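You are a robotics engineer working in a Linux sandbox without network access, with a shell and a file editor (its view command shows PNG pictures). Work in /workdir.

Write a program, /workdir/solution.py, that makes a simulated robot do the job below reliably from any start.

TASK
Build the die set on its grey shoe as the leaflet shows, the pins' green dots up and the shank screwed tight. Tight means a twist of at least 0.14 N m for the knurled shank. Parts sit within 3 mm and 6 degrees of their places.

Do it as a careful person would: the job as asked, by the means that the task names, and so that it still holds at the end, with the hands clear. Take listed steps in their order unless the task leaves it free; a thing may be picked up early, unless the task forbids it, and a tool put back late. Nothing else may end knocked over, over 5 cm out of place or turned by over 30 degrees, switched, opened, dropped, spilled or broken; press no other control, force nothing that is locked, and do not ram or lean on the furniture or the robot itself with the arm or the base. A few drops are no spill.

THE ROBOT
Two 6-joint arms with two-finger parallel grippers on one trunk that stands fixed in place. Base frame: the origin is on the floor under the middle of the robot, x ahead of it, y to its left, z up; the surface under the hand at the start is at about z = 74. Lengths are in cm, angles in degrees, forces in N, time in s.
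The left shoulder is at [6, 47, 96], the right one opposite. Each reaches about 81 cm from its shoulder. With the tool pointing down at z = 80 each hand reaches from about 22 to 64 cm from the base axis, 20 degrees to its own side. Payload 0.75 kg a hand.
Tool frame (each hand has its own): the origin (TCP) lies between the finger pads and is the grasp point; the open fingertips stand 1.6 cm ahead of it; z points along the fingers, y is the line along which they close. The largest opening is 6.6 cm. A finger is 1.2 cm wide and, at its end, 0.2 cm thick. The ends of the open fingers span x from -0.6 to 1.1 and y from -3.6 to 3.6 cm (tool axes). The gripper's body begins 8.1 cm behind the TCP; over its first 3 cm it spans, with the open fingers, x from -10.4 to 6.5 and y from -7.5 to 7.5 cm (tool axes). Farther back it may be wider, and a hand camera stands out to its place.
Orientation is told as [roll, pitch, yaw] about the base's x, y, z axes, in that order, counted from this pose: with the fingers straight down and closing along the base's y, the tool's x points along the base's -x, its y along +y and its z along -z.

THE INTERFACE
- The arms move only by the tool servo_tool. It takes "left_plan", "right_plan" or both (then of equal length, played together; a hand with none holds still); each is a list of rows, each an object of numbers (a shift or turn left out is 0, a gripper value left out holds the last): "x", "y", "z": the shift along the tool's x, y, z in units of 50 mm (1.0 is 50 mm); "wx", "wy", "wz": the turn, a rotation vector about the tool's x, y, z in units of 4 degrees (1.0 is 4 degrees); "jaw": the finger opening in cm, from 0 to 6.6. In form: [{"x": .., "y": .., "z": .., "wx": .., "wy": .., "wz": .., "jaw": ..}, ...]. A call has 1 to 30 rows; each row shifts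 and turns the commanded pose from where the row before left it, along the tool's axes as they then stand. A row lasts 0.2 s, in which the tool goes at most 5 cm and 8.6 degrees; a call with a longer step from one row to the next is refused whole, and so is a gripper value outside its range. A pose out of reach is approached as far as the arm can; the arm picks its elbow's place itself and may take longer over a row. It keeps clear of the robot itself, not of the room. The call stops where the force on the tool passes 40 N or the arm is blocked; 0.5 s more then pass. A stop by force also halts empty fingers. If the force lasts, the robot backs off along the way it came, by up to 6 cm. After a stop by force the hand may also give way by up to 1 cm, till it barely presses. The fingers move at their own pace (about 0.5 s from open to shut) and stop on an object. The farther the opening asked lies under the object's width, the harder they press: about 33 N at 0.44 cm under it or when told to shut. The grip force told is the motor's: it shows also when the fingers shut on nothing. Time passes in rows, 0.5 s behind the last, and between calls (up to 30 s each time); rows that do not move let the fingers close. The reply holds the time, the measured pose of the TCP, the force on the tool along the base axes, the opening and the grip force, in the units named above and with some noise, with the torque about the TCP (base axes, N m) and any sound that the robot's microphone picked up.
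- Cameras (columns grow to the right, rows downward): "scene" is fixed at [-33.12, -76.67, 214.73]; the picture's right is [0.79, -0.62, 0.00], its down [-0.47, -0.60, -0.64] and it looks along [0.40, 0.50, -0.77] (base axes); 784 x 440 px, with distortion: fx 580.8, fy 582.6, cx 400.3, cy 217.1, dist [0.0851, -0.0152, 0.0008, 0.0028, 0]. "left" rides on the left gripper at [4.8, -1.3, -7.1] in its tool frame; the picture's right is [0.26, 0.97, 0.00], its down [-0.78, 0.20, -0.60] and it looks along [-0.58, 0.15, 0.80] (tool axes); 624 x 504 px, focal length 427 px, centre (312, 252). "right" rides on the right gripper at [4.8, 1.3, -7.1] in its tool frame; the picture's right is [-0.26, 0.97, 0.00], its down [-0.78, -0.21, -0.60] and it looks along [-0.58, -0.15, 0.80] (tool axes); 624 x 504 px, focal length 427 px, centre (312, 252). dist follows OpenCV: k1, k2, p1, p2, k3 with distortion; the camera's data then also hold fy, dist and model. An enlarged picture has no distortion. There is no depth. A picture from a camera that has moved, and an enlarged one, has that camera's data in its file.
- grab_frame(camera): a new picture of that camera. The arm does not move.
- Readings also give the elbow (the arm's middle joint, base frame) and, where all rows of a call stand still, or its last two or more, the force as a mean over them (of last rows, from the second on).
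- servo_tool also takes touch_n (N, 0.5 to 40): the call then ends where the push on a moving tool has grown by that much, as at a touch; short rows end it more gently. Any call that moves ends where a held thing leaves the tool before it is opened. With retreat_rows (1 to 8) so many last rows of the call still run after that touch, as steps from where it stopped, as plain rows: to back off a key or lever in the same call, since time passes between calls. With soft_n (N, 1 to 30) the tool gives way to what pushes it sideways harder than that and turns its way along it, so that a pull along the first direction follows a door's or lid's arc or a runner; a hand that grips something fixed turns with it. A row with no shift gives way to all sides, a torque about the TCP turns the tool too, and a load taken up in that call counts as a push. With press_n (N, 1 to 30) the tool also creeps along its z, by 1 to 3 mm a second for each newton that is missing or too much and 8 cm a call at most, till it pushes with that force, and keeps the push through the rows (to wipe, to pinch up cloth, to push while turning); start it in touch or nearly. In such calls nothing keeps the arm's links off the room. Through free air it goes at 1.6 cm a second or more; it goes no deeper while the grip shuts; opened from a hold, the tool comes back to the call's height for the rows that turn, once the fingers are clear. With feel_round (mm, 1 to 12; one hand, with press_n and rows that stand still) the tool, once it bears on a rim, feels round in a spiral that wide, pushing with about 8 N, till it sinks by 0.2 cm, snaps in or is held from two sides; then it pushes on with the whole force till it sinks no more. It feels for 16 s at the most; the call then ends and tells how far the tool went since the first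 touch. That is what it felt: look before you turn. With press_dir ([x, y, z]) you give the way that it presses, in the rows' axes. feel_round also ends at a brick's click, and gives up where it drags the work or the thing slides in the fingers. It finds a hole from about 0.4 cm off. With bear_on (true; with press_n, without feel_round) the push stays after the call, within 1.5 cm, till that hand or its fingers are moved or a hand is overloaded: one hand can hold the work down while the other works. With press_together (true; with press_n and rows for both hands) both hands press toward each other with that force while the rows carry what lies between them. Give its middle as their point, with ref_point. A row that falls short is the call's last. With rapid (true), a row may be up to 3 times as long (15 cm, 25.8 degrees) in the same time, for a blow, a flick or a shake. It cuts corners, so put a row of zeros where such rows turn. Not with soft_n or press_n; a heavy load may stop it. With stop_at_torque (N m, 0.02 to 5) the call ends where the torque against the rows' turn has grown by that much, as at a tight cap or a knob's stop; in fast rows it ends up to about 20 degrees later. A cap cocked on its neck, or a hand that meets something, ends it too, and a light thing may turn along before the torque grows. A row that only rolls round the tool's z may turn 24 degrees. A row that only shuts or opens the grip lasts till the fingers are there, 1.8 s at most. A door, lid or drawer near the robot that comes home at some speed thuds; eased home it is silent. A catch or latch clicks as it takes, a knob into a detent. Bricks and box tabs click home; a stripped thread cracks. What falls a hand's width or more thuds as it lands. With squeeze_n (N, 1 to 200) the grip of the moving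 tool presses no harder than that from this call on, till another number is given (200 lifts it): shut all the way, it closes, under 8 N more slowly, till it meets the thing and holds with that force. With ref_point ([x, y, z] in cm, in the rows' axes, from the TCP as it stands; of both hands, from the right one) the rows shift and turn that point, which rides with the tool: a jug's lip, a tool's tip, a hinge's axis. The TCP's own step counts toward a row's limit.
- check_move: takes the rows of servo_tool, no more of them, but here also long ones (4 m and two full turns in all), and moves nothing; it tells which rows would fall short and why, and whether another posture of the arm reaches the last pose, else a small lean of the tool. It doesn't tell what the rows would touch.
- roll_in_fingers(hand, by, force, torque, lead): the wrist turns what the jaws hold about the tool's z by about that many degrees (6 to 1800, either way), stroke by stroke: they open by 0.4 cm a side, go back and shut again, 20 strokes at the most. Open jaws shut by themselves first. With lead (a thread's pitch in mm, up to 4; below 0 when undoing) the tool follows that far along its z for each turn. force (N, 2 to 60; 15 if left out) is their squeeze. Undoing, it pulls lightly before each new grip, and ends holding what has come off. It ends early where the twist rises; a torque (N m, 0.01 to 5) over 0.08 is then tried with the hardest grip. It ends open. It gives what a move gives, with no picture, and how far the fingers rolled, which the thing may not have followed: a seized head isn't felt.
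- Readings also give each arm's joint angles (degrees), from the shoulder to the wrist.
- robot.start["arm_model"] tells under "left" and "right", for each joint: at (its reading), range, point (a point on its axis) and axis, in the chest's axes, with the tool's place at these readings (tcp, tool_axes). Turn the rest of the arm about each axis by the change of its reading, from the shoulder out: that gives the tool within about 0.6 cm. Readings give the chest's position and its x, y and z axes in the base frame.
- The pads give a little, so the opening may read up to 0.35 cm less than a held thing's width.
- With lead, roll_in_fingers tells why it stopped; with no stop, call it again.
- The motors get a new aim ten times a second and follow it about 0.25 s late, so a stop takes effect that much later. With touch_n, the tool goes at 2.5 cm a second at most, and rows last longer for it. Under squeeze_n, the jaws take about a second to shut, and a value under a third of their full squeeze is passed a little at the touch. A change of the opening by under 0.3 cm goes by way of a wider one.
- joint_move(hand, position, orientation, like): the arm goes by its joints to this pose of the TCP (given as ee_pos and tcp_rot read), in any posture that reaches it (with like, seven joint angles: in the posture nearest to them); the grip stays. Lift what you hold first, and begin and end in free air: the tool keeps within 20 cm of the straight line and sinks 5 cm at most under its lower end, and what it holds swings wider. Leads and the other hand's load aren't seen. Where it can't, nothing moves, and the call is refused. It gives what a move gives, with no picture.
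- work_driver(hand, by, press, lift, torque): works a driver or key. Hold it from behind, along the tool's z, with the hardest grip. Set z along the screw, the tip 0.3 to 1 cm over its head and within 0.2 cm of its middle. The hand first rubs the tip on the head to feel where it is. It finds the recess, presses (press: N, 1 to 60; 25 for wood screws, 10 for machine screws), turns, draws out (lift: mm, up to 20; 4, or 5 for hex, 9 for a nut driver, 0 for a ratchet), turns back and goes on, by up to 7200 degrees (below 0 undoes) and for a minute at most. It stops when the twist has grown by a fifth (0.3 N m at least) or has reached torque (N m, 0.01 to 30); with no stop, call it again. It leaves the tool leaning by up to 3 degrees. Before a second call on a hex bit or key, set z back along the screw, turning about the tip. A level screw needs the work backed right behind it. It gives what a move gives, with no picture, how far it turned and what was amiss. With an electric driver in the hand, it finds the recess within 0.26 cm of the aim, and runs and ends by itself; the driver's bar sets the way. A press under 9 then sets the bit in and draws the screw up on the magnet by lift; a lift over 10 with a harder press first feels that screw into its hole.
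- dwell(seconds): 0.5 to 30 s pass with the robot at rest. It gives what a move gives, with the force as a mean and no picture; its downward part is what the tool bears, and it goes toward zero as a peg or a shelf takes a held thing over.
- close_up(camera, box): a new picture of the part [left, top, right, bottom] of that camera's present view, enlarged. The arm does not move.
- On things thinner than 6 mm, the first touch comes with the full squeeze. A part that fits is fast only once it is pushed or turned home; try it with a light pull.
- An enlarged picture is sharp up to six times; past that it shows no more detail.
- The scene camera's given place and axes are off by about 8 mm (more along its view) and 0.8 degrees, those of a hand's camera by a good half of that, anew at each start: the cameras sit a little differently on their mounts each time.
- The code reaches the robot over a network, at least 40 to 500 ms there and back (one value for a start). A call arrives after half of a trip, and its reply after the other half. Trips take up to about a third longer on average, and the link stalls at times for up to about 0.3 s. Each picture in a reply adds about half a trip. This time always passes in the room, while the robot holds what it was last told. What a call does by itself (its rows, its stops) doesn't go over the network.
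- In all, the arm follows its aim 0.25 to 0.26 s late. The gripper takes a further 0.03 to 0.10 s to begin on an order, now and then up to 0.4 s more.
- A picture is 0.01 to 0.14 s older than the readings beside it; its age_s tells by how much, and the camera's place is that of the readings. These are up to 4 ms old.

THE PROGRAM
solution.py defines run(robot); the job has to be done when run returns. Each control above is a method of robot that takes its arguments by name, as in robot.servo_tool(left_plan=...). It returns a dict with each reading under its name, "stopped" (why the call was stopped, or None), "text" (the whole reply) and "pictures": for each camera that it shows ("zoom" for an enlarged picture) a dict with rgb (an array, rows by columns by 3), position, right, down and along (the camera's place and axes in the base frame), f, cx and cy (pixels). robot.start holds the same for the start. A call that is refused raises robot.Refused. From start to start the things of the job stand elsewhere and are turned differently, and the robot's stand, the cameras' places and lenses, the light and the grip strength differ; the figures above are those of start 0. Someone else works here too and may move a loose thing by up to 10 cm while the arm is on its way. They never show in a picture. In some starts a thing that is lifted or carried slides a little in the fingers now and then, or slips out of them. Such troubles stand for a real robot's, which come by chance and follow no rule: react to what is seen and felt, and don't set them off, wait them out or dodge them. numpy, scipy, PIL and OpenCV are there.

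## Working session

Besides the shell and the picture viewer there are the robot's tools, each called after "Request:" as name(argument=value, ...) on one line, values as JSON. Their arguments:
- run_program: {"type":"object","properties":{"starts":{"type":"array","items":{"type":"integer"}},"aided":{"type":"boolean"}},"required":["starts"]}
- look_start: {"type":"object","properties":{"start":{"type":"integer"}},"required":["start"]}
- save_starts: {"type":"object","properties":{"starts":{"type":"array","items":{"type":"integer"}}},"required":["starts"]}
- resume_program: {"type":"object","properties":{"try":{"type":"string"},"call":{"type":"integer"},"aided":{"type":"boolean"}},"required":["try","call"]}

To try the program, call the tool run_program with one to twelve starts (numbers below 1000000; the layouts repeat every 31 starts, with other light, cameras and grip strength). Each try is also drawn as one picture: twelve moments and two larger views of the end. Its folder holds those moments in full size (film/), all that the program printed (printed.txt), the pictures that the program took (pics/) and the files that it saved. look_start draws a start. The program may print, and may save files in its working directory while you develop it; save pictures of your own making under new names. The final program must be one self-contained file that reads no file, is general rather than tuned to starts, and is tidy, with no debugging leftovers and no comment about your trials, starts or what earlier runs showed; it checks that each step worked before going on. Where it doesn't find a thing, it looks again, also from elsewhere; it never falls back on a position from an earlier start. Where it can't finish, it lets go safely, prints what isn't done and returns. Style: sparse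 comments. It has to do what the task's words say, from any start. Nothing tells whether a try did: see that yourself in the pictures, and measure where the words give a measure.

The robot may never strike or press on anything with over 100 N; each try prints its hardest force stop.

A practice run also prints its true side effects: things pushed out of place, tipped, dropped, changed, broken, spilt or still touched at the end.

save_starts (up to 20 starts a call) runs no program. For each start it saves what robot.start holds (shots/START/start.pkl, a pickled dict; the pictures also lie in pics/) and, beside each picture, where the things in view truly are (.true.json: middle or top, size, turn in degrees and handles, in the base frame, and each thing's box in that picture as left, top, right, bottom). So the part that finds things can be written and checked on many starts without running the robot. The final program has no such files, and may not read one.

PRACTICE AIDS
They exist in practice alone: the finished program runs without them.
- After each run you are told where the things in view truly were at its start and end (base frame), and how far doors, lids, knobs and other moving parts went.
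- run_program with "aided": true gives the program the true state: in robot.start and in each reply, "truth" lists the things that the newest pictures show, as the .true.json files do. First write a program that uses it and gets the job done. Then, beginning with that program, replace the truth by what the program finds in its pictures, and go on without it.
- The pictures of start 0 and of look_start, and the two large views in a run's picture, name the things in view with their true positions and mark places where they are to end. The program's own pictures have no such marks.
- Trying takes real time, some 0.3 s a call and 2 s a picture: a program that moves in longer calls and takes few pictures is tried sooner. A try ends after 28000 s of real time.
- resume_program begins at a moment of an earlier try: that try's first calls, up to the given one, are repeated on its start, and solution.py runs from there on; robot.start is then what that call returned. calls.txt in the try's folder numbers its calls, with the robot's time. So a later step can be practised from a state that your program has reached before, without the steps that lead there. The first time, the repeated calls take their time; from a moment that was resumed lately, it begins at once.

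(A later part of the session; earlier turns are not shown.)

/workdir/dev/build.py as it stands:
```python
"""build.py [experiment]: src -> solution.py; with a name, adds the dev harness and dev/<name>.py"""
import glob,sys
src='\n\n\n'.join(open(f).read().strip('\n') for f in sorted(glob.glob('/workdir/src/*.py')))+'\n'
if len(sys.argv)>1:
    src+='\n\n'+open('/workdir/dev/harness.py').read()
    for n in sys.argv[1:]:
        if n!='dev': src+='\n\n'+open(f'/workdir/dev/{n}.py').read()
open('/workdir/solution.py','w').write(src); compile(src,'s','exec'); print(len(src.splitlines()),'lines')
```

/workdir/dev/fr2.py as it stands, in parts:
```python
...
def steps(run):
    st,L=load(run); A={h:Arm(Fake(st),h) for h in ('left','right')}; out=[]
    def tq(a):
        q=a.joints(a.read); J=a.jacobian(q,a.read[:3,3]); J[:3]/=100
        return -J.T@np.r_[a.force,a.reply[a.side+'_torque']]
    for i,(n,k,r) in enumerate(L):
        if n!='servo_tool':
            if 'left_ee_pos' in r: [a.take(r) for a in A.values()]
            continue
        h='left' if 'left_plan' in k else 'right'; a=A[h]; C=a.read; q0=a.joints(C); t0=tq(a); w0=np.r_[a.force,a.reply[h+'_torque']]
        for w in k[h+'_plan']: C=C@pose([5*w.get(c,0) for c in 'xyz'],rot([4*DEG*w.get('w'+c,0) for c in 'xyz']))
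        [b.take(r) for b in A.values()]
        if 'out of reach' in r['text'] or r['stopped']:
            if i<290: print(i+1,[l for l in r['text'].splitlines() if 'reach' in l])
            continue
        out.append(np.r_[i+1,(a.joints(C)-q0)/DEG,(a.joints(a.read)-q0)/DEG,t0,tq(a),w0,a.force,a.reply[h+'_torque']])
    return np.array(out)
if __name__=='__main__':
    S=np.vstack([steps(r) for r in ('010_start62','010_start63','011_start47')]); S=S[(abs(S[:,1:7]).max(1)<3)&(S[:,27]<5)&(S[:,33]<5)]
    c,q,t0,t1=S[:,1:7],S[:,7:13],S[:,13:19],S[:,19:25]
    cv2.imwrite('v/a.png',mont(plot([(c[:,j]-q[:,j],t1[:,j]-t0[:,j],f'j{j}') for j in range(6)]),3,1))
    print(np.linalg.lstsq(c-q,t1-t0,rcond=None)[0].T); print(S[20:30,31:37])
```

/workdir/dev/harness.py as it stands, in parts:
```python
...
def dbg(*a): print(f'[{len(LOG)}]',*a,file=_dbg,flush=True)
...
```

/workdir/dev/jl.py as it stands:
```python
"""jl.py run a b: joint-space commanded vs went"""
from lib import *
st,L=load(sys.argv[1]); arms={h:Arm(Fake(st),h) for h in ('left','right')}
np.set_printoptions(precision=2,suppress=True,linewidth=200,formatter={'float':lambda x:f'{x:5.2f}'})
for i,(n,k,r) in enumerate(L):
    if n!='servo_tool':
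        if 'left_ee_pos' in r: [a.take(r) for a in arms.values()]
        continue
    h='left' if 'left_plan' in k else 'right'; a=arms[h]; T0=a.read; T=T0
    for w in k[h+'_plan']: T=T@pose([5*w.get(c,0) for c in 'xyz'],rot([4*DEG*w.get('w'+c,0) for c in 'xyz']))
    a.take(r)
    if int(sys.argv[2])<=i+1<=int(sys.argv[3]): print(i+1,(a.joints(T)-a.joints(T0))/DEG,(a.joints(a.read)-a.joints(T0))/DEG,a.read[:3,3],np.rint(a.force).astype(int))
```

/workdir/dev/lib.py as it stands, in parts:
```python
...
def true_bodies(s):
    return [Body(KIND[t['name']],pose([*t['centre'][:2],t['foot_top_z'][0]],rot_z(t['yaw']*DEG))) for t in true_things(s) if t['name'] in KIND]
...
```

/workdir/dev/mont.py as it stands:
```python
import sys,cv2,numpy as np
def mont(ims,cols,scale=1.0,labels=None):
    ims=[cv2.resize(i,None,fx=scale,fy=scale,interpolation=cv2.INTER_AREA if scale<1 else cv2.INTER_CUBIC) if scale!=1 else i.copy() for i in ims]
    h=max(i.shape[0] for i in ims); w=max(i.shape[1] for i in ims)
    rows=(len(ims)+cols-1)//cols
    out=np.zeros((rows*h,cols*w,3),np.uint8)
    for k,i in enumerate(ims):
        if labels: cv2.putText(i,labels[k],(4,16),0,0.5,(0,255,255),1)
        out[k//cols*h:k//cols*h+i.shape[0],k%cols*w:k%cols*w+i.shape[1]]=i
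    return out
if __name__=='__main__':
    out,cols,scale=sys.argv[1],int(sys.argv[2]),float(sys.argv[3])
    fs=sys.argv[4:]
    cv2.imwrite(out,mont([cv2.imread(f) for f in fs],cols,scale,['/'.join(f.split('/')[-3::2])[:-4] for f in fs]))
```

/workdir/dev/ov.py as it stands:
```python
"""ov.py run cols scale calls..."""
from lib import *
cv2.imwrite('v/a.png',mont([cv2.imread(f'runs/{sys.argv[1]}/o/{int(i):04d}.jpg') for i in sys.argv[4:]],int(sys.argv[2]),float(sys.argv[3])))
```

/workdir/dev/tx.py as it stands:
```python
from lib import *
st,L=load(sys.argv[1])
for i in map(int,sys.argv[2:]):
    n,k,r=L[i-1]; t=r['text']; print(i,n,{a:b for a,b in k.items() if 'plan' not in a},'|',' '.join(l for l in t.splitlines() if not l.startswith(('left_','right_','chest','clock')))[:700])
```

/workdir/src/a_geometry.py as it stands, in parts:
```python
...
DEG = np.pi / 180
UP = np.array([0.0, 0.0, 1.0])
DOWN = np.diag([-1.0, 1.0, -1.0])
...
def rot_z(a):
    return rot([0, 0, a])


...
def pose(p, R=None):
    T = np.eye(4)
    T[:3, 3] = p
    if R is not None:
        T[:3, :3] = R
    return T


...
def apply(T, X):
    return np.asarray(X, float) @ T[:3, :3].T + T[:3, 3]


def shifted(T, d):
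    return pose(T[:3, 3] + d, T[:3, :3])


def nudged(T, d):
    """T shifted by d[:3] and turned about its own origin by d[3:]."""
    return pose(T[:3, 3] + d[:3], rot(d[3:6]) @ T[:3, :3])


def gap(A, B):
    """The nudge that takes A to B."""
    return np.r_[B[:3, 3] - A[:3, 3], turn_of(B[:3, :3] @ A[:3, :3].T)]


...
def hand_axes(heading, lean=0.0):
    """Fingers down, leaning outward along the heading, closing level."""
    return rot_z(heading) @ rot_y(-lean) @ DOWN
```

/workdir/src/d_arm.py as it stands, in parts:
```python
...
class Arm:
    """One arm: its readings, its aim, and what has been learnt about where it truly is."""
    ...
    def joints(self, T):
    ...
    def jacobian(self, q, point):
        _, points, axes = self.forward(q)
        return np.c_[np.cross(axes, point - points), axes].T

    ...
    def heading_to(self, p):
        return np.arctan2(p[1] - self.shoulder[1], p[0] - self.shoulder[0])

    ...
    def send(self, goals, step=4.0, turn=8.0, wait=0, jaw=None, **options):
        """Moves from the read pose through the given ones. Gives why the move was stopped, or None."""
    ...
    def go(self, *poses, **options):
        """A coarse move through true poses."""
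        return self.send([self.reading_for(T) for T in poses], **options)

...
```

View /workdir/v/a.png

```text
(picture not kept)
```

```bash
cd /workdir && cat > dev/x_step.py <<'EOF'
def main(robot):
    a=Arm(robot,'left'); p=np.array([44,14,88.]); T=pose(p,hand_axes(a.heading_to(p),0))
    a.go(shifted(T,8*UP),T,wait=1)
    def jstep(dq,n,tag,**k):
        out=[]; q0=a.joints(a.read); p0=a.read[:3,3]
        for i in range(n):
            q=a.joints(a.read); a.send([nudged(a.read,a.jacobian(q,a.read[:3,3])@(np.array(dq)*DEG))],**k)
            out.append(np.r_[(a.joints(a.read)-q0)/DEG,(a.read[:3,3]-p0)@T[:3,:3]])
        dbg(tag,dq); out=np.array(out)
        for j,nm in enumerate('q0 q1 q2 q3 q4 q5 x y z'.split()):
            if abs(out[:,j]).max()>.06: dbg(' ',nm,' '.join(f'{int(round(v*100)):4d}' for v in out[:,j]))
    jstep([0]*6,8,'still')
    jstep([0,0,0,0,.1,0],16,'q4+'); jstep([0,0,0,0,-.1,0],16,'q4-')
    jstep([0,0,0,.1,0,0],16,'q3+'); jstep([0,0,0,-.1,0,0],16,'q3-')
    jstep([.05,0,0,0,0,0],16,'q0+'); jstep([-.05,0,0,0,0,0],16,'q0-')
    jstep([0,.1,0,0,-.1,0],16,'down'); jstep([0,-.15,0,0,.15,0],16,'up')
    jstep([0,0,.1,0,-.1,0],16,'q2+'); jstep([0,0,-.1,0,.1,0],16,'q2-')
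EOF
python3 dev/build.py x_step
```

```text
1098 lines
```

Request:
run_program(starts=[47], aided=true)

```text
start 47: the program ran to its end; ended at 164 s after 169 calls; force stops 0; side effects: none; picture: runs/012_start47/film.png
truly, at the start (base frame, cm): passed pin middle [58.9, 20.1, 77.6], turned 167.0 degrees; die spring middle [29.2, 12.1, 75.1], turned -21.0 degrees; guide bush middle [22.6, 21.8, 75.0], turned -163.0 degrees; passed pin middle [28.8, 22.6, 77.6], turned 164.0 degrees; die spring middle [44.3, 34.3, 75.1], turned 129.0 degrees; guide bush middle [54.9, 34.4, 75.0], turned 172.0 degrees; die button middle [29.8, 0.5, 78.1], turned -87.0 degrees; stop post middle [30.4, -11.5, 78.6], turned -87.0 degrees; top plate middle [51.4, 17.9, 75.1], turned -77.0 degrees; round punch middle [46.6, -0.8, 76.4], turned 1.0 degrees; knurled shank middle [41.2, -12.2, 76.4], turned -64.0 degrees; punch holder middle [30.1, -5.5, 76.0], turned -87.0 degrees; die shoe middle [40.1, 15.5, 75.2], turned -90.0 degrees; leaflet middle [73.6, 11.0, 87.3], turned -92.0 degrees
truly, at the end (base frame, cm): passed pin middle [58.9, 20.1, 77.6], turned 167.0 degrees; die spring middle [29.2, 12.1, 75.1], turned -21.0 degrees; guide bush middle [22.6, 21.8, 75.0], turned -163.0 degrees; passed pin middle [28.8, 22.6, 77.6], turned 164.0 degrees; die spring middle [44.3, 34.3, 75.1], turned 129.0 degrees; guide bush middle [54.9, 34.4, 75.0], turned 172.0 degrees; die button middle [29.8, 0.5, 78.1], turned -87.0 degrees; stop post middle [30.4, -11.5, 78.6], turned -87.0 degrees; top plate middle [51.4, 17.9, 75.1], turned -77.0 degrees; round punch middle [46.6, -0.8, 76.4], turned 1.0 degrees; knurled shank middle [41.2, -12.2,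 76.4], turned -64.0 degrees; die shoe middle [40.1, 15.5, 75.2], turned -90.0 degrees; punch holder middle [30.1, -5.5, 76.0], turned -87.0 degrees; leaflet middle [73.6, 11.0, 87.3], turned -92.0 degrees
```

```bash
cd /workdir && cat $(ls -d runs/* | tail -1)/dbg.txt
```

```text
[9] still [0, 0, 0, 0, 0, 0]
[9]   q1    6    3    3    9   10   10   10   15
[9]   q2   -5    4    8    3   12   16   21    7
[9]   q4    9    3   -2    7   -2   -6  -11    8
[9]   x    1    3    4    6    7    8    8    8
[9]   z    3    5    7   10   15   17   19   17
[25] q4+ [0, 0, 0, 0, 0.1, 0]
[25]   q1    1    0   10    6   14   15   13   10    9   15   12   18   17   19   19   19
[25]   q2    2    8    9   17    5    8   15   24   27   21   27   18   18   15   16   16
[25]   q4   -3   -8    1   -3   11   27   22   55   54   64   61  124  125  126  125  125
[25]   x    0    1    6    8    8   16   17   33   34   35   37   55   55   54   54   54
[25]   z    2    4   13   14   15   17   19   21   21   23   24   24   23   23   24   24
[41] q4- [0, 0, 0, 0, -0.1, 0]
[41]   q1    1   -2   -1   -1    1    1    2    4    4   -1    1    3    4    6   12   12
[41]   q2    1    6    7    7    5    4    2   -1   -1    4    3    0   -2   -4   -8   -8
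[41]   q3    0    0    0    0    0   10   10   10   10   21   21   21   21   10   21   21
[41]   q4   -1   -4   -5   -5   -6  -35  -34  -33  -33  -54  -54  -53  -52  -92 -114 -114
[41]   q5    0    0    0    0    1  -16  -17  -16  -16  -20  -21  -20  -21  -20  -23  -33
[41]   x    0    1    1    1    1  -10  -11  -11  -11  -17  -17  -18  -19  -33  -42  -42
[41]   z    1    1    2    2    3    3    3    3    3    2    3    3    3    4    7    7
[57] q3+ [0, 0, 0, 0.1, 0, 0]
[57]   q1    1    3    3    4    3    7    7    7    9    9    4    1    5    5    3    3
[57]   q2   -2   -5   -5   -8   -2  -10  -10  -10  -11  -11   18   26   19   20   25   25
[57]   q3    0    0    0    0   63   63   63   63   63   63  116  117  116  116  116  116
[57]   q4    1    2    2    3  -30  -17  -17  -17   -8   -8  -53  -57  -44  -46  -48  -48
[57]   q5   -1    0    0    1    1    1    1    1    2    2    6    6    6    6    6    6
[57]   x   -1   -1   -1   -2  -11  -10  -10  -10   -7   -7   -9   -6   -5   -5   -4   -4
[57]   y   -1    0    0    1   22   22   22   22   22   22   42   41   41   41   42   42
[57]   z    0    0    0    0    1    1    1    1    2    2   12   13   13   14   14   14
[73] q3- [0, 0, 0, -0.1, 0, 0]
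[73]   q1   -1    1    1    1    1   -1   -1    6    7    7    7    9    6    5    5    4
[73]   q2    3    1    1    1    1    3    3   -7  -10  -10  -13  -16   -2    0    1    4
[73]   q3    0    0    0    0    0    0    0  -21  -21  -21  -21  -22  -85  -85  -84  -84
[73]   q4   -3    8    8    8    8    8    8   31   32   34   36   37    6    5    3    2
[73]   q5    1    1    1    1    1   -9   -9  -11  -12  -12  -13  -13    5    4    4    3
[73]   x    1    3    3    3    3    4    4    8    8    8    7    6    2    3    3    4
[73]   y    1    1    1    1    1    0    0   -6   -7   -7   -7   -8  -30  -30  -30  -31
[73]   z    1    1    1    1    1    1    1    2    2    1    0    0    5    5    6    6
[89] q0+ [0.05, 0, 0, 0, 0, 0]
[89]   q0   -1    0   -1    1    1    1    4   20   22   22   26   34   53   54   54   52
[89]   q2    3    5    8    5    4    4    3   -6  -10  -16    4    1   -6  -10  -15  -12
[89]   q3    0    0    0  -21  -21  -21  -21  -21  -21  -21  -21  -32  -32  -32  -32  -22
[89]   q4   -1   -2   -5   28   30   30   30   45   48   52   30   32   38   41   43   34
[89]   q5   -1    0   -1   -2   -2   -2    1   -3   -1   -1   -7    4   24   24   24  -30
[89]   x    1    1    2   12   12   12   12   13   12   10   12   11   10    9    8    6
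[89]   y   -1    0   -1   -6   -6   -6   -3   10   12   12   16   19   36   37   37   39
[89]   z    0    0    1    0   -1   -1   -1   -2   -3   -4   -2   -2   -5   -6   -6   -7
[105] q0- [-0.05, 0, 0, 0, 0, 0]
[105]   q0    0    1    1    1    1    3    2    3    2    3    2    0    0  -18  -19  -35
[105]   q1    1   -1    0    0    0   -3    0   -3   -3   -4   -5   -5   -7   -5   -6   -2
[105]   q2    1    3    4    4    4   10    5   10   14   17   20   21   24   24   27   16
[105]   q3    0    0    0    0    0  -10  -10  -10  -10  -10  -10  -10  -10  -10  -10  -11
[105]   q4   -1   -3   -4   -4   -4  -27  -26  -28  -31  -34  -35  -36  -37  -40  -41   16
[105]   q5    0    1    1    1    1   45   45   45   45   45   45   43   42   25   24   19
[105]   x    0    1    1    1    1   -5   -6   -5   -4   -3   -3   -3   -2   -2   -1   13
[105]   y    0    1    1    1    1   -1   -1   -1   -2   -1   -2   -3   -4  -19  -20  -34
[105]   z    1    1    2    2    2    2    3    3    4    5    5    6    6    8    8    6
[121] down [0, 0.1, 0, 0, -0.1, 0]
[121]   q0    0    0   -1    2   -2   -9  -11  -12  -13  -11  -11  -13   -9   -8  -11  -12
[121]   q1    2   -3   -1    5   13   30   38   46   54   53   57   66   93   94  102  128
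[121]   q2   -6    1   -1  -12  -13  -12  -15  -22  -25  -19  -23  -21  -28  -28  -14  -31
[121]   q4    4   -8   -7  -14  -20  -49  -53  -55  -59  -93 -104 -105 -105 -116 -138 -148
[121]   q5    0   10    9   12    8    1    8    8    7    8    8    6   10   10    8    6
[121]   x   -1   -3   -3  -10  -12  -19  -21  -23  -25  -35  -40  -37  -37  -41  -40  -47
[121]   y    0    0   -1    2   -2   -8  -10  -10  -11  -10   -9  -11   -8   -7   -9  -10
[121]   z   -1   -2   -2   -1    5   21   26   30   35   37   39   48   68   69   83   98
[137] up [0, -0.15, 0, 0, 0.15, 0]
[137]   q1    1   -1    3   -2    3    2    3   -4   -5   -5   -8   -8  -37  -45  -55  -75
[137]   q2    1    7   -1    3   -7   -8  -11   -5   -6   -5   -7  -12  -18  -10   -7   -3
[137]   q4   -1   -5   18   38   54   65   78   89  101  121  145  160  174  186  192  209
[137]   x    0    1    6   15   16   19   22   28   31   38   45   48   46   52   55   59
[137]   z    1    2    2    0   -1   -2   -3   -6   -8   -8  -11  -14  -42  -46  -53  -69
[153] q2+ [0, 0, 0.1, 0, -0.1, 0]
[153]   q0    0    1   -3   -3   -3   -4   -6   -6   -6   -6   -8   -8   -6   -7   -6   -6
[153]   q1   -4  -10  -11  -12  -15  -17  -19  -24  -25  -26  -35  -38  -33  -39  -41  -45
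[153]   q2   -4    4    3    3   11   13   45   59   58   61   96  100  122  131  133  160
[153]   q3    0    0   11   11   11   11   11   11   11   11   11   11   11   11   11   11
[153]   q4    7   -4   -2   -1  -15  -15  -37  -55  -53  -66  -91  -92 -108 -132 -132 -144
[153]   q5   10   10    3    3    3    2    0    0    0    0   -2   -2   -1   -2   -1   -1
[153]   x    0   -1   -1   -1   -2   -1    8    8    8    5   13   14   21   16   17   26
[153]   z   -5   -7   -8   -9   -8   -9    6    8    7    8   17   16   31   31   30   39
[169] q2- [0, 0, -0.1, 0, 0.1, 0]
[169]   q1   -3   -5   -5   -5   -9  -16  -15  -14  -21  -21  -23  -22  -27  -23  -33  -34
[169]   q2    5    6    6   -1    2    7    0   -7    1   -6   -8  -16  -13  -48  -65  -70
[169]   q3    0    0    0    0    0    0    0    0    0    0  -11  -11  -11  -11  -11  -11
[169]   q4   -2   -2    0   16   27   29   25   31   20   27   31   38   40   71   88   94
[169]   q5    0    1    1    1    2    1    0    0    1    1    8    8    8    6    9   10
[169]   x    1    2    2    4    9   11    6    5    4    3    3    1    3   -4   -9   -9
[169]   z    0   -1   -2   -5   -7  -11  -13  -16  -18  -21  -24  -27  -30  -44  -61  -64
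```

```bash
cd /workdir && sed -i 's|q=a.joints(a.read); J=a.jacobian(q,a.read\[:3,3\]); J\[:3\]/=100|q=a.joints(a.read); J=a.jacobian(q,apply(a.read,[0,0,-a.links[2]])); J[:3]/=100|; s|if i<290: print|if 0: print|' dev/fr2.py && sed -i "s|'011_start47')\])|'011_start47','012_start47')])|; s|; print(S\[20:30,31:37\])||" dev/fr2.py && python3 dev/fr2.py
```

```text
[[ 0.535 -0.022  0.043  0.027  0.021 -0.067]
 [ 0.648  2.215  0.076 -0.125 -0.789 -0.068]
 [-0.066  0.324  2.088 -0.036  1.507  0.006]
 [-0.125  0.006  0.013  0.168  0.     0.08 ]
 [ 0.122 -0.095 -0.048 -0.011  0.138 -0.033]
 [-0.092  0.004  0.012  0.087  0.005  0.052]]
```

View /workdir/v/a.png

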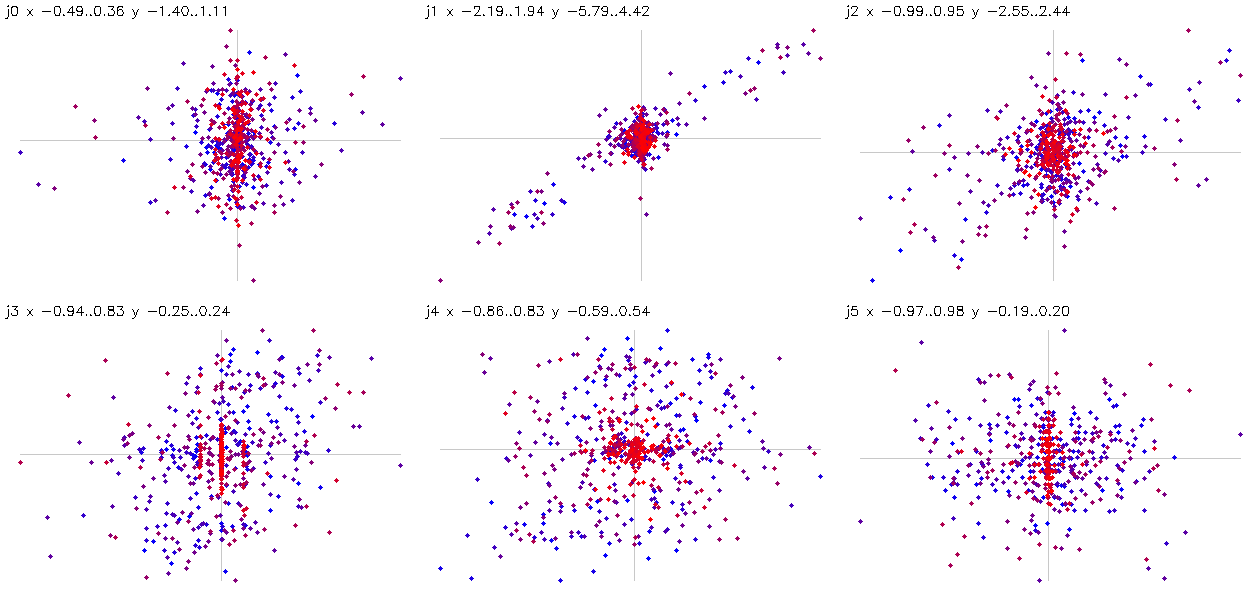

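```bash
cd /workdir && cat > dev/x_step.py <<'EOF'
def main(robot):
    a=Arm(robot,'left'); rng=np.random.default_rng(0)
    for p,lean in (((44,14,90.),0),((50,12,90.),24)):
        p=np.array(p); h=a.heading_to(p); T=pose(p,hand_axes(h,lean*DEG)); Rh=rot_z(h)
        a.go(shifted(T,8*UP),T,wait=1)
        q0=a.joints(a.read); J=a.jacobian(q0,a.read[:3,3]); c=np.zeros(6)
        def play(cs,wait=0):
            nonlocal c
            a.send([nudged(a.read,J@((x-c)*DEG)) for x in cs],wait=wait); c=cs[-1]
            e=(a.joints(a.read)-q0)/DEG-c
            return np.r_[e,(J@(e*DEG))[:3]@Rh]
        kick=np.array([.7,-2.2,-1.4,1.3,3.6,1.2]); amp=np.array([.5,1.3,.9,1.0,1.0,1.0])
        V={'loop':lambda o:[o+kick*k for k in (1,.5,0)],
           'loopslow':lambda o:[o+kick*k for k in (1,.6,.35,.15,0)],
           'dither':lambda o:[o+amp*k for k in (1.3,-1.1,.9,-.7,.5,-.3,0)],
           'wrist':lambda o:[o+amp*[1,0,0,1,1,1]*k for k in (1.3,-1.1,.9,-.7,.5,-.3,0)],
           'wristkick':lambda o:[o+amp*[1,0,0,1,1,1]*k for k in (1.4,1.4,0)]}
        for name,f in V.items():
            E=[];D=[]
            for i in range(9):
                o=rng.uniform(-.25,.25,6)*([1,0,0,1,1,1] if 'wrist' in name else 1); E.append(play(f(o)))
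                if 'loop' in name: D.append(play([o+np.linalg.solve(J,[0,0,-.4*k,0,0,0])/DEG for k in (.5,1)])-E[-1])
            dbg(lean,name,'mean',np.mean(E[1:],0),'sd',np.std(E[1:],0))
            if D: dbg('   down mean',np.mean(D,0),'sd',np.std(D,0))
EOF
python3 dev/build.py x_step
```

```text
1105 lines
```

Request:
run_program(starts=[48], aided=true)

```text
start 48: the program ran to its end; ended at 222 s after 128 calls; force stops 0; side effects: none; picture: runs/013_start48/film.png
truly, at the start (base frame, cm): passed pin middle [36.6, 23.5, 77.6], turned -106.0 degrees; die spring middle [26.0, 23.9, 75.1], turned -114.0 degrees; guide bush middle [22.2, 2.2, 75.0], turned 48.0 degrees; passed pin middle [43.3, 31.9, 77.6], turned -45.0 degrees; die spring middle [46.4, 9.3, 75.1], turned 141.0 degrees; guide bush middle [29.8, 40.9, 75.0], turned -38.0 degrees; die button middle [23.5, -10.9, 78.1], turned -77.0 degrees; stop post middle [26.1, -22.6, 78.6], turned -77.0 degrees; top plate middle [45.6, -7.9, 75.1], turned 82.0 degrees; round punch middle [36.1, -14.2, 76.4], turned -84.0 degrees; knurled shank middle [36.6, -23.0, 76.4], turned -47.0 degrees; punch holder middle [24.8, -16.8, 76.0], turned -77.0 degrees; die shoe middle [35.1, 10.5, 75.2], turned -90.0 degrees; leaflet middle [68.3, 12.4, 87.3], turned -87.0 degrees
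truly, at the end (base frame, cm): passed pin middle [36.6, 23.5, 77.6], turned -106.0 degrees; die spring middle [26.0, 23.9, 75.1], turned -114.0 degrees; guide bush middle [22.2, 2.2, 75.0], turned 48.0 degrees; passed pin middle [43.3, 31.9, 77.6], turned -45.0 degrees; die spring middle [46.4, 9.3, 75.1], turned 141.0 degrees; guide bush middle [29.8, 40.9, 75.0], turned -38.0 degrees; die button middle [23.5, -10.9, 78.1], turned -77.0 degrees; stop post middle [26.1, -22.6, 78.6], turned -77.0 degrees; top plate middle [45.6, -7.9, 75.1], turned 82.0 degrees; round punch middle [36.1, -14.2, 76.4], turned -84.0 degrees; knurled shank middle [36.6, -23.0, 76.4], turned -47.0 degrees; leaflet middle [68.3, 12.4, 87.3], turned -87.0 degrees; die shoe middle [35.1, 10.5, 75.2], turned -90.0 degrees; punch holder middle [24.8, -16.8, 76.0], turned -77.0 degrees
```

```bash
cd /workdir && cat $(ls -d runs/* | tail -1)/dbg.txt
```

```text
[19] 0 loop mean [ 0.22  0.04 -0.02  0.18  0.21  0.21 -0.06  0.25 -0.03] sd [0.1  0.2  0.33 0.11 0.26 0.16 0.06 0.08 0.05]
[19]    down mean [-0.02  0.07 -0.19 -0.03 -0.01 -0.01  0.09 -0.03  0.04] sd [0.03 0.14 0.18 0.1  0.11 0.04 0.05 0.02 0.06]
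[37] 0 loopslow mean [ 0.24  0.14  0.08  0.2  -0.14  0.29 -0.    0.28 -0.16] sd [0.07 0.15 0.23 0.09 0.19 0.14 0.07 0.05 0.09]
[37]    down mean [-0.01  0.01 -0.16 -0.01  0.08  0.01  0.05 -0.02  0.07] sd [0.02 0.1  0.22 0.03 0.15 0.04 0.06 0.02 0.1 ]
[46] 0 dither mean [ 0.18  1.09  0.07 -0.09 -0.27  0.13 -0.05  0.13 -1.  ] sd [0.07 0.32 0.35 0.09 0.15 0.07 0.11 0.07 0.25]
[55] 0 wrist mean [ 0.16  0.88  0.29 -0.11 -0.4   0.13 -0.09  0.1  -0.92] sd [0.08 0.04 0.14 0.07 0.17 0.11 0.06 0.07 0.06]
[64] 0 wristkick mean [ 0.29  0.86  0.25  0.05 -0.01  0.38 -0.2   0.28 -0.88] sd [0.09 0.03 0.11 0.08 0.16 0.16 0.06 0.09 0.03]
[83] 24 loop mean [ 0.08  0.23 -0.23  0.42  0.21 -0.09  0.03  0.19 -0.11] sd [0.16 0.18 0.3  0.17 0.2  0.21 0.1  0.12 0.16]
[83]    down mean [-0.01 -0.1   0.01 -0.13 -0.06 -0.02  0.02 -0.04  0.1 ] sd [0.04 0.13 0.24 0.13 0.25 0.14 0.05 0.03 0.15]
[101] 24 loopslow mean [ 0.15  0.11 -0.15  0.35  0.12 -0.12  0.03  0.23 -0.02] sd [0.08 0.1  0.2  0.14 0.18 0.14 0.08 0.07 0.08]
[101]    down mean [-0.03 -0.05 -0.09 -0.04  0.03 -0.01  0.04 -0.04  0.11] sd [0.03 0.11 0.19 0.06 0.15 0.07 0.05 0.03 0.07]
[110] 24 dither mean [-0.07  0.95 -0.02  0.25 -0.14 -0.44 -0.04 -0.01 -0.91] sd [0.13 0.19 0.26 0.14 0.28 0.25 0.06 0.11 0.17]
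[119] 24 wrist mean [-0.05  1.19  0.03  0.03 -0.13 -0.37 -0.09 -0.04 -1.17] sd [0.07 0.06 0.34 0.12 0.22 0.12 0.12 0.08 0.24]
[128] 24 wristkick mean [ 0.18  1.03  0.1   0.4   0.26 -0.14 -0.23  0.28 -1.11] sd [0.09 0.04 0.17 0.19 0.27 0.29 0.1  0.07 0.11]
```

```bash
cd /workdir
cat > dev/x_probe.py <<'EOF'
def main(robot):
    for side in ('left','right'):
        a=Arm(robot,side); first=[1]
        def can(T):
            C=pose(a.read[:3,3],DOWN); d=gap(C,T); v=np.r_[d[:3]@DOWN/5,d[3:]@DOWN/(4*DEG)]
            r=robot.check_move(**{side+'_plan':[dict(zip(("x","y","z","wx","wy","wz"),v.tolist()))]})
            if len(first)<4 and r['text'][:25] not in first: first.append(r['text'][:25]); dbg(list(r),r['text'][:400])
            return 'short' not in r['text'] or 'no row' in r['text']
        def minx(y,z,h,lean):
            lo,hi=14,30.
            for i in range(6):
                m=(lo+hi)/2
                if can(pose([m,y,z],hand_axes(h*DEG,lean*DEG))): hi=m
                else: lo=m
            return hi
        if side=='left':
            for z in (75.5,77,79,82): dbg('z',z,[minx(22,z,h,0) for h in (-20,-56,-90,-130)])
            for lean in (-20,-10,10,25): dbg('lean',lean,[minx(22,76.5,h,lean) for h in (-20,-56,-90,-130)])
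            dbg('y',[minx(y,76.5,-60,0) for y in (0,10,30)])
        else: dbg('y',[minx(y,76.5,60,0) for y in (0,-22)])
EOF
python3 dev/build.py x_probe
```

```text
1101 lines
```

Request:
run_program(starts=[47])

```text
start 47: the program ran to its end; ended at 57 s after 222 calls; force stops 0; side effects: none; picture: runs/014_start47/film.png
truly, at the start (base frame, cm): passed pin middle [58.9, 20.1, 77.6], turned 167.0 degrees; die spring middle [29.2, 12.1, 75.1], turned -21.0 degrees; guide bush middle [22.6, 21.8, 75.0], turned -163.0 degrees; passed pin middle [28.8, 22.6, 77.6], turned 164.0 degrees; die spring middle [44.3, 34.3, 75.1], turned 129.0 degrees; guide bush middle [54.9, 34.4, 75.0], turned 172.0 degrees; die button middle [29.8, 0.5, 78.1], turned -87.0 degrees; stop post middle [30.4, -11.5, 78.6], turned -87.0 degrees; top plate middle [51.4, 17.9, 75.1], turned -77.0 degrees; round punch middle [46.6, -0.8, 76.4], turned 1.0 degrees; knurled shank middle [41.2, -12.2, 76.4], turned -64.0 degrees; punch holder middle [30.1, -5.5, 76.0], turned -87.0 degrees; die shoe middle [40.1, 15.5, 75.2], turned -90.0 degrees; leaflet middle [73.6, 11.0, 87.3], turned -92.0 degrees
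truly, at the end (base frame, cm): passed pin middle [58.9, 20.1, 77.6], turned 167.0 degrees; die spring middle [29.2, 12.1, 75.1], turned -21.0 degrees; guide bush middle [22.6, 21.8, 75.0], turned -163.0 degrees; passed pin middle [28.8, 22.6, 77.6], turned 164.0 degrees; die spring middle [44.3, 34.3, 75.1], turned 129.0 degrees; guide bush middle [54.9, 34.4, 75.0], turned 172.0 degrees; die button middle [29.8, 0.5, 78.1], turned -87.0 degrees; stop post middle [30.4, -11.5, 78.6], turned -87.0 degrees; top plate middle [51.4, 17.9, 75.1], turned -77.0 degrees; round punch middle [46.6, -0.8, 76.4], turned 1.0 degrees; knurled shank middle [41.2, -12.2, 76.4], turned -64.0 degrees; punch holder middle [30.1, -5.5, 76.0], turned -87.0 degrees; die shoe middle [40.1, 15.5, 75.2], turned -90.0 degrees; leaflet middle [73.6, 11.0, 87.3], turned -92.0 degrees
```

```bash
cd /workdir && cat $(ls -d runs/* | tail -1)/dbg.txt
```

```text
[1] ['stopped', 'text', 'left hand would fall short', 'pictures'] left hand would fall short: row 1 (row 1: the arm would meet the robot's body; short by 1.0 cm and 0.0 degrees; no clear posture reaches the last pose from here; it does with the tool turned by [-6.0, 14.0, 0.0] degrees about the base axes)
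[2] ['stopped', 'text', 'every row is in reach', 'pictures'] every row is in reach
[24] z 75.5 [23.5, 24.75, 25.25, 24.25]
[48] z 77 [22.25, 24.25, 23.75, 24.0]
[72] z 79 [21.75, 23.75, 23.5, 23.25]
[96] z 82 [20.5, 22.25, 22.25, 21.5]
[120] lean -20 [20.5, 23.0, 25.25, 27.5]
[144] lean -10 [21.5, 23.75, 23.75, 24.5]
[168] lean 10 [24.75, 24.75, 23.75, 23.25]
[192] lean 25 [27.0, 29.0, 25.25, 22.25]
[210] y [24.25, 24.25, 24.25]
[211] ['stopped', 'text', 'right hand would fall short', 'pictures'] right hand would fall short: row 1 (row 1: the arm would meet the robot's body; short by 2.7 cm and 7.0 degrees; no clear posture reaches the last pose from here; it does with the tool turned by [-8.0, 29.0, 0.0] degrees about the base axes)
[212] ['stopped', 'text', 'every row is in reach', 'pictures'] every row is in reach
[222] y [24.25, 24.0]
```

```bash
cd /workdir && cat > dev/bodyfit.py <<'EOF'
from lib import *
from scipy.optimize import least_squares
H=(-20,-56,-90,-130); D=[]
for z,v in ((75.5,[23.5,24.75,25.25,24.25]),(77,[22.25,24.25,23.75,24.0]),(79,[21.75,23.75,23.5,23.25]),(82,[20.5,22.25,22.25,21.5])): D+=[(z,0,h,x) for h,x in zip(H,v)]
for l,v in ((-20,[20.5,23.0,25.25,27.5]),(-10,[21.5,23.75,23.75,24.5]),(10,[24.75,24.75,23.75,23.25]),(25,[27,29,25.25,22.25])): D+=[(76.5,l,h,x) for h,x in zip(H,v)]
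def pred(p,z,l,h):
    P=np.array([(x,y,p[5]) for x in (p[2],p[3]) for y in (-p[4],p[4])])
    W=apply(pose([0,0,z],hand_axes(h*DEG,l*DEG)),P)
    return (p[0]-p[1]*(W[:,2]-85)-W[:,0]).max()
for x0 in ([16,.4,2.5,-3,7.5,-8.3],):
    r=least_squares(lambda p:[pred(p,*d[:3])-d[3] for d in D],x0,loss='soft_l1',f_scale=.3); print(r.x); print(r.fun.reshape(-1,4))
r=least_squares(lambda p:[pred([*p,2.5,-3,7.5,-8.3],*d[:3])-d[3] for d in D],[16,.4],loss='soft_l1',f_scale=.3); print(r.x); print(r.fun.reshape(-1,4))
print(sorted([(round(b.T[0,3],1),round(b.T[1,3]),b.kind,s) for s in range(31) for b in true_bodies(s) if b.T[0,3]<26 and b.kind!='holder']))
EOF
python3 dev/bodyfit.py | sed 's/np.float64//g'
```

```text
[20.375  0.448  1.35  -0.976  4.266 -8.684]
[[-0.032  0.282 -0.243  0.386]
 [ 0.547  0.111  0.585 -0.036]
 [ 0.151 -0.285 -0.061 -0.182]
 [ 0.057 -0.129 -0.155  0.225]
 [-0.319 -0.094 -0.307 -1.057]
 [ 0.038 -0.066  0.944  0.783]
 [-0.168  0.83   0.973 -0.058]
 [-0.029 -1.814 -0.071 -0.3  ]]
[17.011  0.44 ]
[[-1.046  0.405 -0.211  0.963]
 [-0.457  0.245  0.629  0.553]
 [-0.837 -0.136 -0.002  0.422]
 [-0.908  0.043 -0.072  0.851]
 [-1.452 -0.113  0.021 -0.347]
 [-1.012  0.002  1.134  1.455]
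 [-1.171  0.996  1.096  0.393]
 [-1.103 -1.647  0.156 -0.129]]
[((21.9), 31, 'bush', 30), ((22.1), 7, 'punch', 11), ((22.2), 2, 'bush', 17), ((22.3), 22, 'pin', 2), ((22.5), 3, 'shank', 13), ((22.6), 22, 'bush', 16), ((22.7), 10, 'pin', 30), ((23.4), 5, 'punch', 2), ((23.5), -11, 'button', 17), ((23.8), -14, 'post', 7), ((23.8), 23, 'spring', 30), ((23.9), -8, 'post', 21), ((23.9), 5, 'punch', 12), ((24.3), 6, 'bush', 18), ((24.3), 20, 'plate', 24), ((24.4), 12, 'shank', 25), ((24.7), -4, 'button', 2), ((24.8), 1, 'button', 29), ((24.8), 29, 'bush', 15), ((25.2), -4, 'button', 6), ((25.2), 33, 'spring', 18), ((25.5), -2, 'button', 7), ((25.5), 29, 'bush', 5), ((25.7), -16, 'post', 20)]
```

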